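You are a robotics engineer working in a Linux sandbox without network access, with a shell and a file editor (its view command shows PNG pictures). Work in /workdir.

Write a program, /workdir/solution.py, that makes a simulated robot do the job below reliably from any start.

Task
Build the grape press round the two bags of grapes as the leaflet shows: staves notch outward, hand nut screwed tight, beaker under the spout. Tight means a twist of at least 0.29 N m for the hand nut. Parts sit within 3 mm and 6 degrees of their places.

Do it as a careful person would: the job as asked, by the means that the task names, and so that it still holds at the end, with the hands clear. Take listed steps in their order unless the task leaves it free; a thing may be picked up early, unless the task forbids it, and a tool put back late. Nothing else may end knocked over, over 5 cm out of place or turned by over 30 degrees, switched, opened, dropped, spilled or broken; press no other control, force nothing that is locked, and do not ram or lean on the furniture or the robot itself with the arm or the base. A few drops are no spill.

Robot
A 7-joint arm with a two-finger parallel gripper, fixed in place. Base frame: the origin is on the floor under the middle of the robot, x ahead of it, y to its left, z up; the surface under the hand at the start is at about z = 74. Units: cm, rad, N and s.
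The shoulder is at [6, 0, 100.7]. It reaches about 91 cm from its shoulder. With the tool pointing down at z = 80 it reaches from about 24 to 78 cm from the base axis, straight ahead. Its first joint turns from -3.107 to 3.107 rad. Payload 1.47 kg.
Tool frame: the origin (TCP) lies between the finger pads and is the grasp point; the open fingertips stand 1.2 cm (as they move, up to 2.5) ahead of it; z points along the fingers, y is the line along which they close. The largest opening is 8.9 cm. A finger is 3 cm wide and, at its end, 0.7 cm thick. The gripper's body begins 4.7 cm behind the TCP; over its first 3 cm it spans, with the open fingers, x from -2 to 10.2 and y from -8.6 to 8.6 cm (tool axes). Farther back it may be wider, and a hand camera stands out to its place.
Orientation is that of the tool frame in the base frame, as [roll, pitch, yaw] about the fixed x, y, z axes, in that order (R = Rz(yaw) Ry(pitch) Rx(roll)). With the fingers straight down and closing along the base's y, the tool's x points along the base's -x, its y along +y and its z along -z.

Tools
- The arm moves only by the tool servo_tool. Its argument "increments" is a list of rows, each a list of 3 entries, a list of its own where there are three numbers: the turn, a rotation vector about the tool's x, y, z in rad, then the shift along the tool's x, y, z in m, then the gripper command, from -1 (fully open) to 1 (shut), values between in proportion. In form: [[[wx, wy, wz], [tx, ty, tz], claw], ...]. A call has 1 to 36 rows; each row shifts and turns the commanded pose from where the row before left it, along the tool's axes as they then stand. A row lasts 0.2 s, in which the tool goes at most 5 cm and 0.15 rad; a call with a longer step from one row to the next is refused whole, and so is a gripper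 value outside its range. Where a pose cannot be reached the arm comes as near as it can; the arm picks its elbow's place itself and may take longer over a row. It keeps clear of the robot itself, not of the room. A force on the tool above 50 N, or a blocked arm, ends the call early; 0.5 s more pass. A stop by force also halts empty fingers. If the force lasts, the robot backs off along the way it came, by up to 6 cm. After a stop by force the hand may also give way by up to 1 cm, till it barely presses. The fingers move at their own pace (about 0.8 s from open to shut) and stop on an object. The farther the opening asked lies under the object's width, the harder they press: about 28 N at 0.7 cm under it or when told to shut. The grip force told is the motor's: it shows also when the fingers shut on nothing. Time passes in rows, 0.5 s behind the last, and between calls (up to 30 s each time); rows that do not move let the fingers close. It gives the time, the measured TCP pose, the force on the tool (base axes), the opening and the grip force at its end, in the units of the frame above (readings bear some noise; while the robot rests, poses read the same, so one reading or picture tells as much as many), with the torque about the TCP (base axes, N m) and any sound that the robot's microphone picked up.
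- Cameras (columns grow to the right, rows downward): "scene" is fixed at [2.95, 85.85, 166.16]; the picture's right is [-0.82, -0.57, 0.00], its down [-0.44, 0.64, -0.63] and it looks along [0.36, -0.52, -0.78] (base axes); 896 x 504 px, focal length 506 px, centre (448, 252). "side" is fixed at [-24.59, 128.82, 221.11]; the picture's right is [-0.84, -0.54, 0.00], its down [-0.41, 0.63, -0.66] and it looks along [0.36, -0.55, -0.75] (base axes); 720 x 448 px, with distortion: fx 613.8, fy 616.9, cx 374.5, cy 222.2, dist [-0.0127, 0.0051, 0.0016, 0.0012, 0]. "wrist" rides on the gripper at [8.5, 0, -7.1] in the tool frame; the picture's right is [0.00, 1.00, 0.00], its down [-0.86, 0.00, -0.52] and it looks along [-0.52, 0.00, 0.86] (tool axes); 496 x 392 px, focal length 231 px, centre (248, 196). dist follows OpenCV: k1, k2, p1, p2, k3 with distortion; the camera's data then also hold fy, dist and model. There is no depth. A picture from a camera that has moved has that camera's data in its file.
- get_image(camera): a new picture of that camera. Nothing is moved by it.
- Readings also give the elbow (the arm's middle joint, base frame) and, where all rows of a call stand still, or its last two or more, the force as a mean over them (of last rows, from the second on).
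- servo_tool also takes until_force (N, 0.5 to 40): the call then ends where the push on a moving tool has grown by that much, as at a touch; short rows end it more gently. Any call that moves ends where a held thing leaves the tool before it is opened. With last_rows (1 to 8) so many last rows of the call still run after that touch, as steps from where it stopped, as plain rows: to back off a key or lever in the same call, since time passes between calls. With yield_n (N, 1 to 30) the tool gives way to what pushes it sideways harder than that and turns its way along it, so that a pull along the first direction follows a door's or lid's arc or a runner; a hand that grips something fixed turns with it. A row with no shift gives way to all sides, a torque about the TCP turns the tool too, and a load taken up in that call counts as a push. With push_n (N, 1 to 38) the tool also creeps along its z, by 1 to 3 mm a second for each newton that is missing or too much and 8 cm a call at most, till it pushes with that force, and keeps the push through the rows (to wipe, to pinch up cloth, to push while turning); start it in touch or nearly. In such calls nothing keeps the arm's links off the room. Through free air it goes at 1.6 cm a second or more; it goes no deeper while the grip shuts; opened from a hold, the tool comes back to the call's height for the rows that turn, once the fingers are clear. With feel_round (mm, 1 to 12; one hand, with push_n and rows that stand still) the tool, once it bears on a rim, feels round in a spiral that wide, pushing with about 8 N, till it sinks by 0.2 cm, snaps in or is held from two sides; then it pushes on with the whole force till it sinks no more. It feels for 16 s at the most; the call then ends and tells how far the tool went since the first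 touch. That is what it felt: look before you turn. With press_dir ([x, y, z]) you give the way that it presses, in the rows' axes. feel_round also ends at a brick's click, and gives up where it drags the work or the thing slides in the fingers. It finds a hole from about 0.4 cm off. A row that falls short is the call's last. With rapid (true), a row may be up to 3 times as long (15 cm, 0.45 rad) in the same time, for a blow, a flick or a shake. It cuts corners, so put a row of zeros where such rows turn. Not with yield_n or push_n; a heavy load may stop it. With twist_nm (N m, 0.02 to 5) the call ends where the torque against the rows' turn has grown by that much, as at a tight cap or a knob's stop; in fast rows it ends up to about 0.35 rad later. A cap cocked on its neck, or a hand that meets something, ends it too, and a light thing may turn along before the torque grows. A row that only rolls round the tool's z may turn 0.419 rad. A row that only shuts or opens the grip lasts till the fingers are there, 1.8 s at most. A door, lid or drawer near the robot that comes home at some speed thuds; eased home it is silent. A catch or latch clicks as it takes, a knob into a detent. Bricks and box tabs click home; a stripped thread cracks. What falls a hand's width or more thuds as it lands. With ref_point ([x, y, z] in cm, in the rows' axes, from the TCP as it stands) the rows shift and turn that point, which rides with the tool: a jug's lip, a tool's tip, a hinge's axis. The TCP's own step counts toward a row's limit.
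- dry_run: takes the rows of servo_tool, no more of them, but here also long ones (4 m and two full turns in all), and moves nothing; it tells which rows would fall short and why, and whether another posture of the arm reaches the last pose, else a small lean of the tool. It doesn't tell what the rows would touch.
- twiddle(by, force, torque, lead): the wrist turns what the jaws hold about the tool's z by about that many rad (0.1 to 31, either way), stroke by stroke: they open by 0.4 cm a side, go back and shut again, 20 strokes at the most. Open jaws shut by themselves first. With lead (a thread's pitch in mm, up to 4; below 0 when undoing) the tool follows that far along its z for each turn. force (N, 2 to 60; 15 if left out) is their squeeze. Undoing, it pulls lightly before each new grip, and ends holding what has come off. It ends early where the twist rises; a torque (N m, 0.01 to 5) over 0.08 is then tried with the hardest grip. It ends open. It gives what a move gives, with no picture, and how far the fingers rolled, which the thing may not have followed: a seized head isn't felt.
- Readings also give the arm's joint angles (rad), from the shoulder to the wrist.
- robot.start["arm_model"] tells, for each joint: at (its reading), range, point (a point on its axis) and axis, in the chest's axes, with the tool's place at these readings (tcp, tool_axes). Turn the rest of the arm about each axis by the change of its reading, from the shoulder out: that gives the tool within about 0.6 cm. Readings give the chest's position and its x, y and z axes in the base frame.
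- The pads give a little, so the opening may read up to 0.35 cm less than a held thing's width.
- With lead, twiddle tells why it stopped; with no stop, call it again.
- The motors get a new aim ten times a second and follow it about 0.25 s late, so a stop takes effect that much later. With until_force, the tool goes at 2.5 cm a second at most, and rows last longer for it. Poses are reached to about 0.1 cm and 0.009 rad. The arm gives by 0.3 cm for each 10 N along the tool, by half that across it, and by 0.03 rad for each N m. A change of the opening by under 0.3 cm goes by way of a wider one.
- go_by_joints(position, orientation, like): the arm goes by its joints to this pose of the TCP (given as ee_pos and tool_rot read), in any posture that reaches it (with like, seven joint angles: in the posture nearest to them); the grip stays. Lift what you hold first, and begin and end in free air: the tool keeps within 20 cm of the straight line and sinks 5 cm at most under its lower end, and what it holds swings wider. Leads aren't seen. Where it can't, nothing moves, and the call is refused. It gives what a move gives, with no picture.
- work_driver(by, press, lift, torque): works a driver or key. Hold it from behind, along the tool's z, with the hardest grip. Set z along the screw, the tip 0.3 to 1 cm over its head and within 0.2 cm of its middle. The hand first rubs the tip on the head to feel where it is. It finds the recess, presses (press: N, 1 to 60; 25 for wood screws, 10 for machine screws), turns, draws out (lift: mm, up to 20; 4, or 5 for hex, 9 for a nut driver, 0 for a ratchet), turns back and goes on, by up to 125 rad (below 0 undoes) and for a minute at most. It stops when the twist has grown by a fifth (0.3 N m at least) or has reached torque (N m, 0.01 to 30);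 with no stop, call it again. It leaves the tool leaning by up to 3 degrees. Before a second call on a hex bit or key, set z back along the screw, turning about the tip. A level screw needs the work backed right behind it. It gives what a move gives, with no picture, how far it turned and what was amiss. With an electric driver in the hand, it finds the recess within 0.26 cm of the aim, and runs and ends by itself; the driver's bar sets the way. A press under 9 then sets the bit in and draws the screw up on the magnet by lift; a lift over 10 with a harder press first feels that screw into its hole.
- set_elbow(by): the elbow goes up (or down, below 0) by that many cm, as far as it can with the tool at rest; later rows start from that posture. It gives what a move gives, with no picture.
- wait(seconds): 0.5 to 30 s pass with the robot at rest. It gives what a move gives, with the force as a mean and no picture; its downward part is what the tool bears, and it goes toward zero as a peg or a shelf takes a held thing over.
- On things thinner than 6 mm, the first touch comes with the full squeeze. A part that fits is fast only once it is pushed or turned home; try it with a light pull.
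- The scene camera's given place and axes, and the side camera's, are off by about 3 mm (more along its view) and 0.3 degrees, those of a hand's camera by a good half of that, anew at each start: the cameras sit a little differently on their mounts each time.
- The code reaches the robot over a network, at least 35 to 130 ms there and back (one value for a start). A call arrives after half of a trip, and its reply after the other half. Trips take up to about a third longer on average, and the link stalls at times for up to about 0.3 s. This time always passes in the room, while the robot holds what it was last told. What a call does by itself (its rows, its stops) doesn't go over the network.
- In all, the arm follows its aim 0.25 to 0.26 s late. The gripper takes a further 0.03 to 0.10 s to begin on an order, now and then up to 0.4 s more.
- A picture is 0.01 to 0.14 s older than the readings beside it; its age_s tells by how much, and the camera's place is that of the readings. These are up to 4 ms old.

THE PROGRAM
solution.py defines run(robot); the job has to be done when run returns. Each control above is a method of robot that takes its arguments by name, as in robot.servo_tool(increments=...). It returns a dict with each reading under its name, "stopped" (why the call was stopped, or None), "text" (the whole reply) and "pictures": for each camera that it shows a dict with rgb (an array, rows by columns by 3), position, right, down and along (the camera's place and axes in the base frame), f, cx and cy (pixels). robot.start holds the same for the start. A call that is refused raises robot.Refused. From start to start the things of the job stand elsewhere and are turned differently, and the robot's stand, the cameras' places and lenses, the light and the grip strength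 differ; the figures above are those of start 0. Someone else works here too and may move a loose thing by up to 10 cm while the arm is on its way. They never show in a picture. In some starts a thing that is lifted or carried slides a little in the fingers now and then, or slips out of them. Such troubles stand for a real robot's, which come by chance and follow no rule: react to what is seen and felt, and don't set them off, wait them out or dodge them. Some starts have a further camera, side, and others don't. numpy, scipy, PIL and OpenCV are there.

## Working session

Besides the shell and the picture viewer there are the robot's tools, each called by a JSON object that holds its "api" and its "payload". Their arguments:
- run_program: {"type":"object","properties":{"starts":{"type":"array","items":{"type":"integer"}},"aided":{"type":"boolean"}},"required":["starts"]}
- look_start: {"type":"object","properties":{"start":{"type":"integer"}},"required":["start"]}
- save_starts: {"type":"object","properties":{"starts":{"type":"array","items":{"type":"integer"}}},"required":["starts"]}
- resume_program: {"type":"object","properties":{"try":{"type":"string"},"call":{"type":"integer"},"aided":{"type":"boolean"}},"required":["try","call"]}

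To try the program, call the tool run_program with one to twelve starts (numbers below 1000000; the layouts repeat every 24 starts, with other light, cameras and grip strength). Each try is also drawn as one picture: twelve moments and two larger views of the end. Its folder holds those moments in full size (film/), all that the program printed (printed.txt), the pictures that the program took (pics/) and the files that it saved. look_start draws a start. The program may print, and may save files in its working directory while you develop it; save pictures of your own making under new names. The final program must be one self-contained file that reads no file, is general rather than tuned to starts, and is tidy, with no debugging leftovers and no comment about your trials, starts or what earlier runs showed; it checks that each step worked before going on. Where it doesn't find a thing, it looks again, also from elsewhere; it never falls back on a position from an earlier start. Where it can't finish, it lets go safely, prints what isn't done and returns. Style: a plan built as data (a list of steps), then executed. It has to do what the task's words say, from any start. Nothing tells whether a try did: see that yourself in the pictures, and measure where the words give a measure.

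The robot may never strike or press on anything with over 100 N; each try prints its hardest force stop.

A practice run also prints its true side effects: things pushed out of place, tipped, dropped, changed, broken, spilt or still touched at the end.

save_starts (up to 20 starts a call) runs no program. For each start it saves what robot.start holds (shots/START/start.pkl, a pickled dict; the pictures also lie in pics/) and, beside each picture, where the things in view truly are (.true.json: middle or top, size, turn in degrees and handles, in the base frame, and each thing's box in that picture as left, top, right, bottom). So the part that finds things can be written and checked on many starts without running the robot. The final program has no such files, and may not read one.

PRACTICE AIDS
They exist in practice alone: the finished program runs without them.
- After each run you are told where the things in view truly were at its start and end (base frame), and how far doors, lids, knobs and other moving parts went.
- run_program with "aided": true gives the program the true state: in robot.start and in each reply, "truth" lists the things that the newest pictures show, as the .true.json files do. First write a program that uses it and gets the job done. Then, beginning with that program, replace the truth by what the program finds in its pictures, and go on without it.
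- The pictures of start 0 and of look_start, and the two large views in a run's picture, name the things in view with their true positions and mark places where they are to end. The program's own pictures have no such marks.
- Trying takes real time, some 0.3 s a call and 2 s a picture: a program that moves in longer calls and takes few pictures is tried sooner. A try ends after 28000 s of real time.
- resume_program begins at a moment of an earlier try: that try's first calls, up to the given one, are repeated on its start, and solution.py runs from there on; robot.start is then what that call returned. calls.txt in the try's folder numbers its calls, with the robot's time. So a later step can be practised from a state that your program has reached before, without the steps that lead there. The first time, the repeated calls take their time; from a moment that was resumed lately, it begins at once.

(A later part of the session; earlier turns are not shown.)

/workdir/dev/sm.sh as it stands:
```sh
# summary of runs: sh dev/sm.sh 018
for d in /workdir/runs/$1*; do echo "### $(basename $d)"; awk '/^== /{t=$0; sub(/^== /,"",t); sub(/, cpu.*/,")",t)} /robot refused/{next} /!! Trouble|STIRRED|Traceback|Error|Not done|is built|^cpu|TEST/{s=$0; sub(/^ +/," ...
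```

```bash
cd /workdir; sh dev/sm.sh 042; wc runs/042_start33/printed.txt; ls dev dev/src; wc -l dev/src/*
```

```text
### 042_start24
  bag 1 /1 (call 54): TEST drop bag [12.50 10.56 10.04] u-31,27 y-42.5
  bag 1 /1 (call 54): the part slipped out of the fingers
    found bag [14.33 12.15 1.84] u735,678 y-47.2 0.58
  bag 2 /1 (call 150): TEST drop bag [36.02 15.90 22.74] u-8,9 y-34.2
  bag 2 /1 (call 150): the part slipped out of the fingers
  bag 2 /2 (call 170): STIRRED block [45.19 8.56 1.12] u-0,0 y79.6
    found block [47.79 7.07 0.72] u172,-12 y-161.2 0.77
    found bag [46.59 18.77 1.70] u-683,729 y42.7 0.54
  bag 2 /4 (call 255): Traceback (most recent call last):
  bag 2 /4 (call 255): if step.title=='stave 1': raise RuntimeError('TEST stop')
  bag 2 /4 (call 255): RuntimeError: TEST stop
  bag 2 /4 (call 255): cpu 92
### 042_start25
  beaker under the spout /1 (call 0): the beaker has moved
  beaker under the spout /2 (call 31): the beaker is not where it was
    found beaker [34.43 -0.95 1.10] u-0,-0 y138.2 0.85
  bag 1 /1 (call 83): TEST drop bag [22.93 7.03 9.87] u-76,-75 y44.5
  bag 1 /1 (call 83): the part slipped out of the fingers
  bag 1 /2 (call 102): STIRRED block [25.61 14.73 -0.00] u-0,-0 y-164.5
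    found block [28.39 15.23 -0.00] u-0,-0 y-162.1 0.76
    found bag [21.39 11.89 3.22] u-51,957v y5.4 0.66
  bag 1 /2 (call 102): stopped in row 10: the force on the tool changed by as much as was asked
  bag 1 /5 (call 187): stopped in row 4: the force on the tool changed by as much as was asked
  bag 2 /1 (call 270): TEST drop bag [32.60 14.29 23.86] u38,180 y-129.2
  bag 2 /1 (call 270): the part slipped out of the fingers
    found bag [39.33 14.07 2.09] u-972,234 y77.3 0.63
  bag 2 /4 (call 358): Traceback (most recent call last):
  bag 2 /4 (call 358): if step.title=='stave 1': raise RuntimeError('TEST stop')
  bag 2 /4 (call 358): RuntimeError: TEST stop
  bag 2 /4 (call 358): cpu 117
### 042_start26
  bag 1 /1 (call 55): TEST drop bag [15.51 7.99 22.66] u106,124 y58.2
  bag 1 /1 (call 55): the part slipped out of the fingers
    found bag [5.76 9.52 2.93] u1000,16 y-90.2 0.55
  bag 2 /1 (call 173): TEST drop bag [16.26 -2.03 22.69] u-53,113 y117.3
  bag 2 /1 (call 173): the part slipped out of the fingers
  bag 2 /2 (call 193): STIRRED block [20.56 -7.25 1.11] u-0,0 y-159.6
    found block [22.39 -11.55 1.11] u0,-0 y-134.3 0.76
    found bag [17.63 -4.99 1.40] u-785,-350 y109.1 0.64
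  bag 2 /4 (call 266): Traceback (most recent call last):
  bag 2 /4 (call 266): if step.title=='stave 1': raise RuntimeError('TEST stop')
  bag 2 /4 (call 266): RuntimeError: TEST stop
  bag 2 /4 (call 266): cpu 151
### 042_start28
  bag 1 /1 (call 53): TEST drop bag [3.06 10.74 26.34] u15,-400 y-124.1
  bag 1 /1 (call 53): the part slipped out of the fingers
    found bag [6.40 16.39 0.00] u-0,-0 y169.1 0.67
  bag 2 /1 (call 145): TEST drop bag [21.66 14.66 24.22] u-27,-127 y139.5
  bag 2 /1 (call 145): the part slipped out of the fingers
    found bag [20.20 5.74 2.84] u630,776 y-39.1 0.76
  bag 2 /4 (call 235): Traceback (most recent call last):
  bag 2 /4 (call 235): if step.title=='stave 1': raise RuntimeError('TEST stop')
  bag 2 /4 (call 235): RuntimeError: TEST stop
  bag 2 /4 (call 235): cpu 71
### 042_start31
  beaker under the spout /1 (call 0): the beaker has moved
  beaker under the spout /2 (call 31): the beaker is not where it was
    found beaker [52.14 -2.03 0.01] u-0,-0 y126.0 0.72
  bag 1 /1 (call 81): TEST drop bag [20.38 -6.29 24.62] u0,-4 y165.9
  bag 1 /1 (call 81): the part slipped out of the fingers
    found bag [12.01 -17.16 1.91] u-960,-279v y-73.8 0.6
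  bag 2 /1 (call 186): TEST drop bag [23.48 1.61 23.06] u61,97 y17.1
  bag 2 /1 (call 186): the part slipped out of the fingers
    found bag [19.03 4.44 2.98] u-587,805v y35.9 0.71
    found bag [27.68 1.51 1.11] u-0,-0 y46.2 0.78
     x2
  bag 2 /6 (call 332): Traceback (most recent call last):
  bag 2 /6 (call 332): if step.title=='stave 1': raise RuntimeError('TEST stop')
  bag 2 /6 (call 332): RuntimeError: TEST stop
  bag 2 /6 (call 332): cpu 99
### 042_start33
  beaker under the spout /1 (call 0): TEST drop bag [16.74 10.80 10.78] u-722,-566 y143.7
  beaker under the spout /1 (call 0): the part slipped out of the fingers
    found bag [11.80 7.72 3.86] u779,545v y-43.3 0.67
  bag 1 /1 (call 94): TEST drop bag [18.54 8.70 23.01] u-976,-215v y100.8
  bag 1 /1 (call 94): the bag sits askew in the fingers
  bag 1 /2 (call 130): the bag is not where it was
    found bag [-5.87 -24.83 1.15] u-38,299 y-179.1 0.41
     x2
  bag 2 /1 (call 254): no bag is to be seen
    found bag [28.84 18.04 3.26] u54,-992 y1.0 0.5
     x3
  bag 2 /19 (call 336): the bag has moved
  bag 2 /20 (call 372): TEST drop bag [29.79 9.74 11.87] u492,853v y148.4
  bag 2 /20 (call 372): the part slipped out of the fingers
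  bag 2 /21 (call 394): STIRRED block [24.32 13.03 0.93] u-19,219 y-83.5
    found block [17.08 14.59 -0.17] u63,18 y-78.8 0.73
    found bag [31.66 10.62 3.81] u212,888v y-9.2 0.73
  bag 2 /22 (call 439): Not done: bag 2, stave 1, stave 2, stave 3, stave 4, stave 5, stave 6, stave 7, stave 8, hoop, half plate 1, half plate 2, block 1, block 2, disc, was
  bag 2 /22 (call 439): cpu 365
### 042_start36
  bag 1 /1 (call 87): TEST drop bag [30.77 13.52 15.85] u-92,-81 y-168.9
  bag 1 /1 (call 87): the part slipped out of the fingers
  bag 1 /2 (call 107): STIRRED block [29.57 17.07 -0.01] u0,-0 y173.1
    found block [29.18 19.49 -0.01] u-0,0 y-160.9 0.78
    found bag [34.41 14.11 1.30] u-156,816 y-169.9 0.69
  bag 2 /1 (call 162): TEST drop bag [35.48 -2.27 23.11] u-98,-49 y-143.2
  bag 2 /1 (call 162): the part slipped out of the fingers
  bag 2 /2 (call 183): STIRRED block [40.82 -6.17 1.09] u0,-0 y164.4
    found block [40.71 -6.77 1.09] u0,-0 y157.8 0.86
    found bag [45.95 -0.09 2.28] u13,-1000v y-178.5 0.61
  bag 2 /4 (call 255): Traceback (most recent call last):
  bag 2 /4 (call 255): if step.title=='stave 1': raise RuntimeError('TEST stop')
  bag 2 /4 (call 255): RuntimeError: TEST stop
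  bag 2 /4 (call 255): cpu 73
### 042_start41
  beaker under the spout /1 (call 0): stopped in row 9: the force on the tool changed by as much as was asked
     x3
  beaker under the spout /4 (call 74): TEST drop bag [29.53 -12.88 12.35] u-269,960v y-161.2
  beaker under the spout /4 (call 74): the part slipped out of the fingers
    found bag [32.60 -12.04 3.01] u-258,966 y-165.1 0.67
  bag 1 /1 (call 151): TEST drop bag [14.41 8.42 15.70] u-18,-118 y-117.3
  bag 1 /1 (call 151): the part slipped out of the fingers
    found bag [21.26 7.76 4.17] u-832,374v y75.7 0.7
  bag 1 /2 (call 171): stopped in row 6: the force on the tool changed by as much as was asked
  bag 2 /1 (call 254): TEST drop bag [40.67 -12.34 10.41] u-721,693v y-133.9
  bag 2 /1 (call 254): the part slipped out of the fingers
    found bag [40.75 -12.16 3.01] u-744,669 y-132.0 0.64
  bag 2 /2 (call 274): stopped in row 3: the force on the tool changed by as much as was asked
  bag 2 /4 (call 352): Traceback (most recent call last):
  bag 2 /4 (call 352): if step.title=='stave 1': raise RuntimeError('TEST stop')
  bag 2 /4 (call 352): RuntimeError: TEST stop
  bag 2 /4 (call 352): cpu 127
### 042_start43
  bag 1 /1 (call 53): TEST drop bag [9.70 11.52 15.77] u95,85 y32.3
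  bag 1 /1 (call 53): the part slipped out of the fingers
    found bag [4.66 16.88 1.80] u288,-956 y-163.4 0.59
  bag 2 /1 (call 151): TEST drop bag [17.55 6.55 22.83] u-3,222 y99.9
  bag 2 /1 (call 151): the part slipped out of the fingers
    found bag [13.97 1.93 3.48] u443,870v y-30.1 0.68
  bag 2 /4 (call 241): Traceback (most recent call last):
  bag 2 /4 (call 241): if step.title=='stave 1': raise RuntimeError('TEST stop')
  bag 2 /4 (call 241): RuntimeError: TEST stop
  bag 2 /4 (call 241): cpu 103
### 042_start45
  bag 1 /1 (call 53): TEST drop bag [44.55 2.96 9.34] u24,24 y18.6
  bag 1 /1 (call 53): the part slipped out of the fingers
    found bag [45.02 2.52 2.43] u2,1000 y0.2 0.68
  bag 1 /6 (call 192): stopped in row 6: the force on the tool changed by as much as was asked
  bag 2 /1 (call 259): TEST drop bag [40.55 -1.19 23.19] u80,56 y-119.1
  bag 2 /1 (call 259): the part slipped out of the fingers
    found bag [48.04 -7.09 0.02] u-0,-0 y82.8 0.64
  bag 2 /4 (call 350): Traceback (most recent call last):
  bag 2 /4 (call 350): if step.title=='stave 1': raise RuntimeError('TEST stop')
  bag 2 /4 (call 350): RuntimeError: TEST stop
  bag 2 /4 (call 350): cpu 111
### 042_start57
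  beaker under the spout /1 (call 0): TEST drop bag [15.91 12.61 10.77] u-588,-680 y162.2
  beaker under the spout /1 (call 0): the part slipped out of the fingers
    found bag [13.79 11.60 0.00] u0,0 y168.3 0.62
  bag 1 /1 (call 95): TEST drop bag [5.65 6.70 26.82] u-12,-234 y79.9
  bag 1 /1 (call 95): the part slipped out of the fingers
    found bag [1.93 18.43 2.48] u-998,-47v y92.9 0.5
  bag 1 /3 (call 157): stopped in row 5: the force on the tool changed by as much as was asked
  bag 2 /1 (call 242): TEST drop bag [29.91 17.40 23.93] u-51,-206 y-98.1
  bag 2 /1 (call 242): the part slipped out of the fingers
  bag 2 /2 (call 263): STIRRED hand nut [41.53 14.03 -0.04] u-6,7 y121.6
    found hand nut [41.10 13.50 0.10] u47,17 y178.5 0.64
    found bag [45.86 17.61 1.76] u-809,587v y54.0 0.62
  bag 2 /4 (call 338): Traceback (most recent call last):
  bag 2 /4 (call 338): if step.title=='stave 1': raise RuntimeError('TEST stop')
  bag 2 /4 (call 338): RuntimeError: TEST stop
  bag 2 /4 (call 338): cpu 107
### 042_start65
  beaker under the spout /1 (call 0): the bag sits askew in the fingers
  beaker under the spout /2 (call 41): TEST drop bag [26.45 -2.01 10.59] u-288,-825 y3.3
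  beaker under the spout /2 (call 41): the part slipped out of the fingers
    found bag [27.68 -3.22 1.11] u0,0 y1.6 0.8
  beaker under the spout /3 (call 48): the beaker has moved
  beaker under the spout /4 (call 72): the beaker is not where it was
    found beaker [37.09 -6.04 1.11] u0,0 y78.8 0.79
  bag 1 /1 (call 124): TEST drop bag [12.77 7.90 15.66] u-13,-144 y-105.1
  bag 1 /1 (call 124): the part slipped out of the fingers
    found bag [21.42 13.80 2.67] u-879,-477 y119.0 0.61
  bag 1 /3 (call 185): the bag sits askew in the fingers
  bag 2 /1 (call 246): TEST drop bag [27.64 -3.23 23.60] u11,-5 y1.1
  bag 2 /1 (call 246): the part slipped out of the fingers
  bag 2 /2 (call 266): STIRRED block [29.61 3.23 1.11] u-0,0 y74.4
  bag 2 /2 (call 266): STIRRED block [23.72 -6.55 1.11] u0,0 y-179.7
    found block [25.99 5.90 1.11] u0,0 y-157.6 0.75
    found block [20.07 -13.82 0.85] u-198,-16 y159.3 0.72
    found bag [27.90 -2.92 2.97] u248,969v y-14.3 0.79
  bag 2 /4 (call 342): Traceback (most recent call last):
  bag 2 /4 (call 342): if step.title=='stave 1': raise RuntimeError('TEST stop')
  bag 2 /4 (call 342): RuntimeError: TEST stop
  bag 2 /4 (call 342): cpu 152
  614  5829 39184 runs/042_start33/printed.txt
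dev:
D0.npy
bags.py
collect.py
debug.py
drop.py
ed.py
ends.py
ends034.txt
ends035.txt
ends041.txt
ev.py
ex1.py
ex_base.py
final_candidate.py
final_candidate2.py
final_candidate3.py
final_candidate4.py
fix.pkl
fuzz.py
fz.sh
kin.py
lg.sh
lib.py
looktest.py
m1.py
m2.py
m3.py
masttest.py
meas.py
mk.sh
mkr.py
mock.py
par.sh
reseat.py
sm.sh
src
src_old1
src_old10
src_old2
src_old3
src_old4
src_old5
src_old6
src_old7
src_old8
src_old9
t1.py
t10.py
t11.py
t12.py
t13.py
t14.py
t15.py
t16.py
t17.py
t18.py
t19.py
t2.py
t20.py
t21.py
t22.py
t23.py
t24.py
t25.py
t26.py
t27.py
t28.py
t29.py
t3.py
t30.py
t31.py
t32.py
t33.py
t34.py
t35.py
t36.py
t37.py
t38.py
t39.py
t4.py
t40.py
t41.py
t42.py
t43.py
t44.py
t45.py
t46.py
t47.py
t48.py
t49.py
t5.py
t50.py
t51.py
t52.py
t6.py
t7.py
t8.py
t9.py
torque.py
tumble.py
u.py
x_drag.py
x_hand.py

dev/src:
a_geom.py
b_models.py
bb_kinds.py
c_vision.py
d_search.py
dd_scene.py
e_arm.py
f_plan.py
g_job.py
   228 dev/src/a_geom.py
   116 dev/src/b_models.py
   161 dev/src/bb_kinds.py
   219 dev/src/c_vision.py
   124 dev/src/d_search.py
   273 dev/src/dd_scene.py
   148 dev/src/e_arm.py
   326 dev/src/f_plan.py
   572 dev/src/g_job.py
  2167 total
```

```bash
cd /workdir; cut -c1-200 runs/042_start33/printed.txt | head -220
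```

```text
== beaker under the spout /1 (call 0, cpu 1)
  #1 servo1  t1 T[39.18 0.14 108.74] u-0,1v y-180.0 F[0.3 0.8 0.8] o8.87  
  #2 go_by  t4 T[53.45 -7.94 103.18] u1,-2v y73.7 F[-1.   0.4  0.1] o8.87  
  #3 PIC 0
  #4 go_by  t5 T[47.92 -14.09 102.04] u238,-60v y97.2 F[-0.2 -0.5  0.1] o8.87  
  #5 PIC 1
  #6 go_by  t7 T[55.02 -15.86 102.11] u-239,65v y53.3 F[-0.1 -0.1 -0.1] o8.87  
  #7 PIC 2
  #8 go_by  t10 T[53.84 -15.07 100.25] u3,-2v y-60.0 F[0.4 0.4 0.3] o8.87  
  #9 PIC 3
  #10 go_by  t13 T[49.39 -13.91 100.24] u3,-5v y-150.0 F[-0.4 -0.9  0.3] o8.87  
  #11 PIC 4
  #12 go_by  t24 T[-28.99 -11.29 27.04] u167,244v y-13.5 F[ 1.2 -0.3  0.4] o8.87  
  #13 PIC 5
  #14 go_by  t27 T[-24.88 0.79 27.30] u-199,141v y76.6 F[-0.1  0.  -1.1] o8.87  
  #15 PIC 6
  #16 go_by  t29 T[10.76 7.68 27.39] u-0,-0v y85.7 F[-0.6  0.4  0.6] o8.87  
  #17 PIC 7
  #18 go_by  t31 T[29.73 1.86 29.19] u279,-91v y93.0 F[ 0.9  0.3 -0.5] o8.87  
  #19 PIC 8
  #20 go_by  t36 T[32.85 -5.79 27.41] u0,-0v y-131.2 F[ 0.4 -0.3  0.6] o8.87  
  #21 PIC 9
  #22 go_by  t38 T[9.50 -7.70 27.40] u1,-2v y-94.7 F[ 0.3  0.7 -0.2] o8.87  
  #23 PIC 10
    found staves 8
    found washer [-5.49 -13.87 0.01] u-0,0 y141.5 0.83
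    found beaker [29.35 3.07 1.11] u-0,0 y126.0 0.82
    found disc [55.25 -3.17 0.01] u-0,0 y140.0 0.81
    found block [16.91 -20.61 0.01] u-0,0 y153.3 0.76
    found half plate [24.71 -13.93 1.11] u-0,0 y7.4 0.76
    found block [24.32 13.03 0.93] u-19,219 y-83.5 0.75
    found hand nut [41.50 14.04 -0.00] u-22,23 y121.3 0.77
    found bag [34.36 16.98 0.00] u-0,0 y-88.4 0.72
    found half plate [40.92 -1.95 1.11] u-0,0 y134.8 0.67
    found hoop [-20.97 5.23 1.10] u-0,0 y172.0 0.68
    found bag [13.01 4.96 3.96] u899,29v y-83.9 0.69
  #24 go_by  t63 T[25.54 5.95 14.48] u257,-279v y-141.7 F[ 0.3 -0.1  0.2] o8.87  
  #25 PIC 11
  #26 go_by  t67 T[33.13 0.19 14.43] u-257,277v y38.2 F[-0.7 -0.7  0.7] o8.87  
  #27 PIC 12
    examine beaker: [29.37 3.09 1.10] u-0,0 y120.9 trust 0.87 lead 10 moved [0.03 0.09] each [0.83 0.89]
  #28 go_by  t70 T[14.71 4.95 14.65] u-0,2v y-170.1 F[ 0.   0.8 -0.3] o8.87  
  #29 PIC 13
  #30 go_by  t74 T[20.03 3.41 13.76] u-328,190v y55.0 F[-0.1  0.5  1. ] o8.87  
  #31 PIC 14
    pattern up -0.4: 16
    pattern up 0.4: 88
    examine bag: [18.24 5.20 1.39] u-907,-36 y96.2 trust 0.73 lead 10 moved [5.83 3.14] each [0.73 0.72]
    grip bag w 8.55 [13.77 5.33 5.43] u343,111v y-3.7 tip [ 0.32 -0.82  4.71] cost 4.31 way [[0.0, 0.0, 4.0]]
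  #32 servo3  t81 T[20.06 3.42 13.77] u-329,189v y55.3 F[-0.1  0.   0. ] o8.87  
  #33 go_by  t85 T[12.24 4.85 10.82] u345,109v y-3.6 F[ 0.3 -0.3  0.6] o8.87  
  #34 go_by  t86 T[12.27 4.81 9.63] u345,109v y-3.6 F[-1.  -1.1  1.2] o8.87  
  #35 PIC 15
  #36 servo10 u6 t88 T[13.74 5.35 5.44] u351,112v y-3.6 F[-0.2 -0.1  0.6] o8.87  
  #37 servo3  t90 T[13.73 5.37 5.49] u351,114v y-3.6 F[-0.6  0.5  0. ] o8.58  
  #38 servo9 u14 t92 L[18.17 5.28 5.30] u-910,-37 y96.2 F[-0.1  0.8 -2. ] o8.58  
  #39 go_by  t93 L[18.11 5.27 10.09] u-910,-37 y96.2 F[ 0.2  0.3 -0.8] o8.58  
  #40 go_by  t94 L[18.26 5.19 10.06] u-910,-37 y96.2 F[ 0.6  0.3 -0.6] o8.58  
  #41 PIC 16
    held: change [-0.027, 0.013, -0.02, -0.006, -0.038, 0.008] 0.8263445740736837 [18.12 5.15 9.91] u-893,-32 y96.2
    put bag [10.00 16.00 0.00] u-0,0 y-66.7
  #42 go_by  t96 L[16.74 10.80 10.78] u-722,-566 y143.7 F[ 0.8 -0.4 -1.9] o8.58  
TEST drop bag [16.74 10.80 10.78] u-722,-566 y143.7
  #43 servo3  t98 L[16.73 10.80 10.75] u-721,-567 y143.9 F[-0.2  1.1 -0.5] o8.87  {'heard': 'thud'}
  #44 servo3  t99 L[16.73 10.80 10.75] u-721,-567 y143.9 F[0.  0.2 0.2] o8.87  
  #45 servo3  t101 L[16.73 10.80 10.75] u-721,-567 y143.9 F[-0.1 -0.2  0.3] o0.0  
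  #46 servo3  t102 T[12.36 8.73 14.45] u451,96v y52.7 F[ 0.4 -0.9  0.3] o0.0  
  #47 servo3  t104 T[12.36 8.72 14.45] u451,96v y52.7 F[-0.6 -0.5  0.1] o8.84  
  !! Trouble the part slipped out of the fingers
beaker under the spout: the part slipped out of the fingers
== beaker under the spout /2 (call 47, cpu 42)
  #48 go_by  t106 T[12.36 8.70 26.66] u447,99v y52.7 F[-0.8  0.2 -0.3] o8.84  
  #49 go_by  t109 T[4.83 -0.40 27.46] u174,526v y168.5 F[0.4 0.3 0.1] o8.84  
  #50 go_by  t110 T[4.78 -0.42 19.69] u176,522v y168.7 F[-0.2 -1.2  0.3] o8.84  
  #51 PIC 17
  #52 go_by  t114 T[13.91 6.00 25.43] u-52,242v y-100.5 F[ 0.9 -0.7  0.6] o8.84  
  #53 PIC 18
  #54 go_by  t119 T[22.84 4.73 20.22] u-337,172v y-8.8 F[ 0.1 -0.1 -0.6] o8.84  
  #55 PIC 19
  #56 go_by  t121 T[15.84 11.12 23.14] u-1,-2v y35.0 F[-0.3 -0.4  0.4] o8.84  
  #57 PIC 20
  #58 go_by  t123 T[10.45 17.47 21.48] u54,-239v y102.4 F[ 1.3 -0.4  0.2] o8.84  
  #59 PIC 21
  #60 go_by  t126 T[8.07 9.43 23.21] u2,-2v y170.0 F[-0.2  0.3  0.9] o8.84  
  #61 PIC 22
    found bag [11.80 7.72 3.86] u779,545v y-43.3 0.67
  #62 go_by  t131 T[13.25 9.18 14.89] u1,-6v y-169.6 F[ 0.3  0.5 -0.5] o8.84  
  #63 PIC 23
  #64 go_by  t134 T[18.53 7.76 14.04] u-333,188v y56.0 F[ 0.6 -0.4  0. ] o8.84  
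  #65 PIC 24
    pattern up -0.4: 8
    pattern up 0.4: 68
    examine bag: [16.36 10.78 1.83] u-775,-515 y137.8 trust 0.74 lead 10 moved [5.86 3.13] each [0.77 0.69]
  #66 go_by  t137 T[25.05 1.30 14.47] u316,206v y127.5 F[-1.3 -0.1  0.6] o8.84  
  #67 PIC 25
  #68 go_by  t139 T[33.16 0.23 14.41] u-261,273v y38.1 F[ 0.  -0.2 -0.6] o8.84  
  #69 PIC 26
    examine beaker: [29.36 3.12 1.10] u-0,0 y129.4 trust 0.89 lead 10 moved [0.03 0.15] each [0.87 0.9 ]
    grip beaker w 5.2 [29.36 3.12 4.79] u0,-0v y84.4 tip [0.  0.  1.4] cost 0.47 way [[0.0, 0.0, 4.0]]
  #70 servo3  t142 T[33.12 0.25 14.43] u-261,279v y38.2 F[-0.1  0.1  0. ] o6.85  
  #71 go_by  t144 T[29.29 3.13 10.50] u0,-2v y84.7 F[-0.4  0.  -0.1] o6.85  
  #72 go_by  t144 T[29.40 3.10 9.29] u-2,-2v y84.4 F[ 0.  -0.9  0.3] o6.85  
  #73 PIC 27
  #74 servo10 u6 t147 T[29.38 3.13 4.77] u-2,-2v y83.5 F[1.2 0.2 0.1] o6.85  
  #75 servo3  t149 T[29.38 3.13 4.77] u-2,-2v y83.5 F[-0.7  0.  -0.2] o4.99  
  #76 servo9 u14 t151 L[29.32 3.14 5.09] u2,-0 y83.5 F[-0.8  0.3 -0.2] o4.99  
  #77 go_by  t152 L[29.32 3.17 8.54] u2,-0 y83.5 F[ 0.1 -0.7 -0.7] o4.99  
  #78 go_by  t153 L[29.40 3.09 8.46] u2,2 y83.5 F[ 0.4  0.1 -1.3] o4.99  
  #79 PIC 28
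    held: change [-0.061, -0.006, 0.024, -0.004, -0.008, 0.0] 0.887392379417257 [29.39 3.01 8.44] u-1,11 y83.5
    put beaker [11.35 -0.00 1.10] u-0,-0 y0.0
  #80 go_by  t156 L[13.90 -0.03 9.15] u2,-1 y15.3 F[ 0.3 -0.3  0.3] o4.99  
  #81 PIC 29
    held: change [0.014, 0.008, -0.012, -0.001, 0.001, 0.0] 0.7887962368985256 [13.92 -0.04 9.16] u0,1 y15.3
  #82 servo15 u6 t160 L[13.99 -0.01 1.94] u0,1 y15.3 F[ 0.  -0.6 -0.6] o4.99  
  #83 servo6 u6 t162 L[11.36 0.06 1.85] u0,1 y14.8 F[ 0.4  0.4 -0.7] o4.99  
  #84 PIC 30
    held: change [0.009, -0.007, -0.016, 0.003, -0.001, -0.0] 0.8265786919380859 [11.36 0.07 1.87] u2,-2 y14.8
  #85 servo1 u10 t163 L[11.45 -0.00 1.72] u2,-2 y14.8 F[-0.6  0.3 -0.4] o4.99  
  #86 servo10 u8 t165 L[11.35 0.05 1.20] u5,0 y14.9 F[0.  0.2 1.2] o4.99 STOP stopped in row 8: touch 
  #87 servo3  t167 T[11.40 0.04 4.86] u7,9v y14.9 F[-0.9  0.5  0.8] o4.99  
  #88 servo3  t168 T[11.40 0.04 4.86] u7,9v y14.9 F[-0.2  0.1 -0.2] o5.48  
  #89 servo9 u14 t170 T[11.36 -0.10 8.81] u7,9v y14.9 F[ 0.5 -0.8 -0.3] o5.48  
  #90 servo10 u14 t173 T[14.10 0.05 12.70] u7,9v y14.9 F[-0.1 -0.2  0.5] o5.48  
== beaker under the spout /3 (call 90, cpu 50)
  #91 go_by  t176 T[10.35 3.74 14.95] u68,-238v y106.7 F[0.5 0.3 1. ] o5.48  
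  #92 PIC 31
  #93 go_by  t178 T[12.32 -1.74 17.64] u-349,149v y-5.0 F[0.2 0.5 0.8] o5.48  
  #94 PIC 32
    examine beaker: [11.42 0.03 1.11] u-0,0 y18.9 trust 0.75 lead 10 moved [0.12 0.07] each [0.74 0.75]
== bag 1 /1 (call 94, cpu 51)
  #95 go_by  t183 T[13.29 9.20 14.86] u0,-2v y-169.3 F[-0.7 -0.2 -0.6] o5.48  
  #96 PIC 33
  #97 go_by  t186 T[18.63 7.71 13.95] u-333,185v y55.8 F[ 0.2  0.  -0.4] o5.48  
  #98 PIC 34
    pattern up 0.4: 72
    pattern up -0.4: 11
    examine bag: [16.34 10.80 1.81] u-774,-526 y137.7 trust 0.75 lead 10 moved [0.03 0.02] each [0.74 0.74]
    grip bag w 8.55 [13.17 9.80 4.29] u94,-282v y-141.4 tip [ 0.52 -0.18  3.47] cost 1.61 way [[0.0, 0.0, 4.0]]
  #99 servo3  t192 T[18.61 7.71 13.95] u-334,184v y56.1 F[-0.2  0.  -0.5] o8.87  
  #100 go_by  t196 T[12.75 11.06 11.26] u90,-285v y-141.3 F[ 0.7 -0.2  0. ] o8.87  
  #101 go_by  t196 T[12.75 11.06 8.62] u90,-285v y-141.4 F[ 0.  -0.5  0.1] o8.87  
  #102 PIC 35
  #103 servo9 u6 t199 T[13.10 9.69 4.31] u107,-275v y-141.0 F[-0.5  0.1 -0.5] o8.87  
  #104 servo3  t200 T[13.07 9.75 4.37] u106,-270v y-140.9 F[ 2.3 -0.4  1.7] o8.57  
  #105 servo8 u14 t203 L[16.42 10.84 5.79] u-774,-537 y137.7 F[-0.1 -0.5 -1.9] o8.57  
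  #106 go_by  t204 L[16.35 10.82 10.52] u-774,-537 y137.7 F[ 0.4  0.3 -1.4] o8.57  
  #107 go_by  t204 L[16.41 10.88 10.57] u-774,-537 y137.7 F[-0.5  0.5 -2.4] o8.57  
  #108 PIC 36
    held: change [-0.085, 0.011, -0.075, -0.004, -0.018, -0.004] 0.7245303027404556 [16.46 11.01 10.69] u-772,-548 y137.6
    put bag [0.00 2.63 7.20] u-0,-0 y0.0
  #109 go_by  t206 L[16.47 10.99 22.54] u-772,-548 y137.6 F[-0.3 -1.1 -2.1] o8.57  
  #110 go_by  t208 L[18.54 8.70 23.01] u-976,-215v y100.8 F[ 0.2  0.1 -0.7] o8.57  
TEST drop bag [18.54 8.70 23.01] u-976,-215v y100.8
  #111 servo3  t209 L[18.61 8.66 22.94] u-976,-214v y100.7 F[ 0.2 -1.  -1.3] o8.91  
  #112 servo3  t211 L[18.60 8.67 22.94] u-976,-215v y100.7 F[ 0.  -0.1 -0.7] o8.91  
  #113 servo3  t212 L[18.61 8.65 22.90] u-976,-214v y100.8 F[ 0.1 -0.5 -0.2] o8.88  
  !! Trouble the robot refused: it found no way there; nothing moved
  #114 servo3  t214 L[19.17 7.67 23.30] u-978,-20v y85.5 F[-0.2 -0.1  0.2] o8.88  
  #115 servo3  t215 L[19.35 6.90 23.72] u-933,178v y74.3 F[-0.1 -0.1 -0.2] o8.88  
  #116 servo3  t216 L[19.09 6.21 24.01] u-856,378v y65.5 F[-0.8 -0.5  0. ] o8.88  
  #117 servo3  t218 L[18.67 5.75 24.02] u-782,540v y59.0 F[-0.4  0.1 -2.6] o8.88  
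  #118 servo3  t219 L[17.89 5.55 24.05] u-713,673v y51.6 F[-0.3 -0.7 -1.1] o8.88  
  #119 servo3  t220 L[16.74 5.61 23.82] u-662,749v y42.5 F[ 0.2  0.5 -1.7] o8.88  
  #120 servo3  t221 L[15.50 5.72 23.47] u-626,760 y30.7 F[-0.5 -0.5 -1.3] o8.88  
  #121 servo3  t222 L[13.74 6.00 22.98] u-597,702 y17.2 F[ 0.3 -0.5 -1.3] o8.88  
  #122 servo3  t224 L[11.65 6.22 22.61] u-549,589 y5.2 F[-0.3  0.1 -0.8] o8.88  
  #123 servo3  t225 L[9.17 6.30 22.14] u-475,439 y-1.8 F[ 0.1 -0.1 -0.4] o8.88  
  #124 servo3  t226 L[6.33 6.01 21.68] u-356,271 y-4.5 F[-0.5  0.4 -1.2] o8.88  
  #125 servo3  t227 L[3.28 5.30 20.98] u-199,119 y-3.5 F[ 0.3 -0.1 -1.6] o8.88  
  #126 servo3  t228 L[-0.08 4.14 20.48] u2,-0 y-0.1 F[-0.6  0.7 -1.9] o8.88  
  #127 go_by  t230 L[-0.06 4.15 13.16] u1,0 y-0.1 F[-0.6  0.3 -1.2] o8.88  
  #128 PIC 37
    held: change [-0.009, 0.001, -0.022, 0.002, -0.015, -0.002] 0.20267423664272985 [-0.08 4.07 13.16] u4,15 y0.0
  #129 go_by  t231 L[-0.03 4.13 13.17] u1,3 y-0.1 F[-1.1  0.3 -1.7] o8.88  
  #130 PIC 38
    held: change [0.003, 0.004, -0.049, 0.0, -0.029, -0.004] 0.21591383055115915 [-0.06 3.98 13.19] u6,32 y0.0
  !! Trouble the bag sits askew in the fingers
bag 1: the bag sits askew in the fingers
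== bag 1 /2 (call 130, cpu 58)
  #131 PIC 39
    held: change [0.018, 0.001, -0.005, 0.002, -0.006, -0.002] 0.22296990379444703 [-0.06 3.95 13.21] u6,38 y0.1
    put bag [8.81 18.65 1.91] u410,-912 y-155.8
  #132 go_by  t233 L[-0.06 3.93 23.58] u7,40 y0.2 F[ 0.6 -0.8 -1.4] o8.88  
  #133 go_by  t236 L[8.75 18.61 25.36] u412,-911 y-155.7 F[ 0.9 -0.4 -1.2] o8.88  
  #134 go_by  t238 L[8.73 18.63 6.93] u413,-911v y-155.6 F[-0.5  0.3 -0.9] o8.89  
  #135 PIC 40
    held: change [0.117, -0.019, 0.584, -0.002, -0.005, 0.014] 0.363261477620818 [8.63 18.58 6.35] u400,-916v y-156.4
  #136 go_by  t239 L[8.58 18.55 10.36] u402,-916v y-156.3 F[-0.1 -0.1 -1.8] o8.89  
  #137 go_by  t240 L[8.80 18.65 10.38] u409,-913v y-155.9 F[ 0.1  0.3 -1.5] o8.89  
  #138 go_by  t240 L[8.81 18.63 6.87] u409,-912v y-155.9 F[ 0.6  0.8 -1.8] o8.89  
  #139 PIC 41
    held: change [0.003, -0.002, -0.016, -0.002, -0.015, 0.003] 0.35586330275491834 [8.84 18.64 6.94] u403,-915v y-156.2
  #140 servo5 u6 t242 L[8.81 18.64 4.94] u412,-911v y-155.7 F[ 0.2  0.1 -1.5] o8.89  
  #141 PIC 42
    held: change [0.006, -0.004, -0.009, -0.001, -0.011, 0.002] 0.3833429555887772 [8.83 18.65 4.98] u407,-913v y-156.0
  #142 servo1 u10 t243 L[8.77 18.71 4.82] u406,-914v y-156.0 F[ 0.1 -0.2 -0.7] o8.89  
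  #143 servo25 u8 t249 L[8.81 18.73 2.08] u408,-913v y-155.9 F[-0.8 -0.1  1.7] o8.89 STOP stopped in row 24: touch 
  #144 servo3  t250 T[10.39 15.12 4.02] u-329,32v y-68.3 F[-0.4 -1.1 -0.1] o8.88  
  #145 servo3  t251 T[10.38 15.12 4.00] u-329,32v y-68.3 F[-0.2  0.6  0.5] o8.94  
  #146 servo8 u14 t253 T[10.28 15.17 8.11] u-329,32v y-68.3 F[-0.3 -0.3 -1.7] o8.94  
  #147 servo2 u14 t254 T[10.35 15.20 9.06] u-329,30v y-68.3 F[ 0.3 -0.2 -1.7] o8.94  
  #148 go_by  t256 T[10.35 15.20 11.30] u-329,30v y-68.3 F[ 0.7  1.1 -1.6] o8.94  
  #149 go_by  t261 T[9.21 15.94 14.02] u-3,1v y-166.9 F[-0.3  0.2 -2.2] o8.94  
  #150 PIC 43
  #151 go_by  t264 T[14.51 14.73 13.01] u-338,172v y58.4 F[ 0.4  0.  -1.7] o8.94  
  #152 PIC 44
    pattern up 0.0: -36
    pattern up -0.0: -33
    examine bag: [12.53 13.28 3.08] u-367,930v y21.5 trust 0.08 lead 10 moved [6.68 3.1 ] each [0.15 0.01]
  !! Trouble the bag is not where it was
bag 1: the bag is not where it was
== bag 1 /3 (call 152, cpu 60)
  #153 go_by  t268 T[9.73 4.70 20.01] u-99,469v y-148.1 F[-0.4  0.  -0.4] o8.94  
  #154 PIC 45
  #155 go_by  t274 T[13.88 12.38 23.14] u-0,3v y-55.8 F[ 0.6 -0.4 -1.9] o8.94  
  #156 PIC 46
  #157 go_by  t277 T[21.02 17.91 21.00] u-293,-63v y12.1 F[ 0.6 -0.5 -1.4] o8.94  
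  #158 PIC 47
  #159 go_by  t279 T[12.30 20.19 23.14] u2,2v y79.4 F[ 0.7 -1.  -1.9] o8.94  
```

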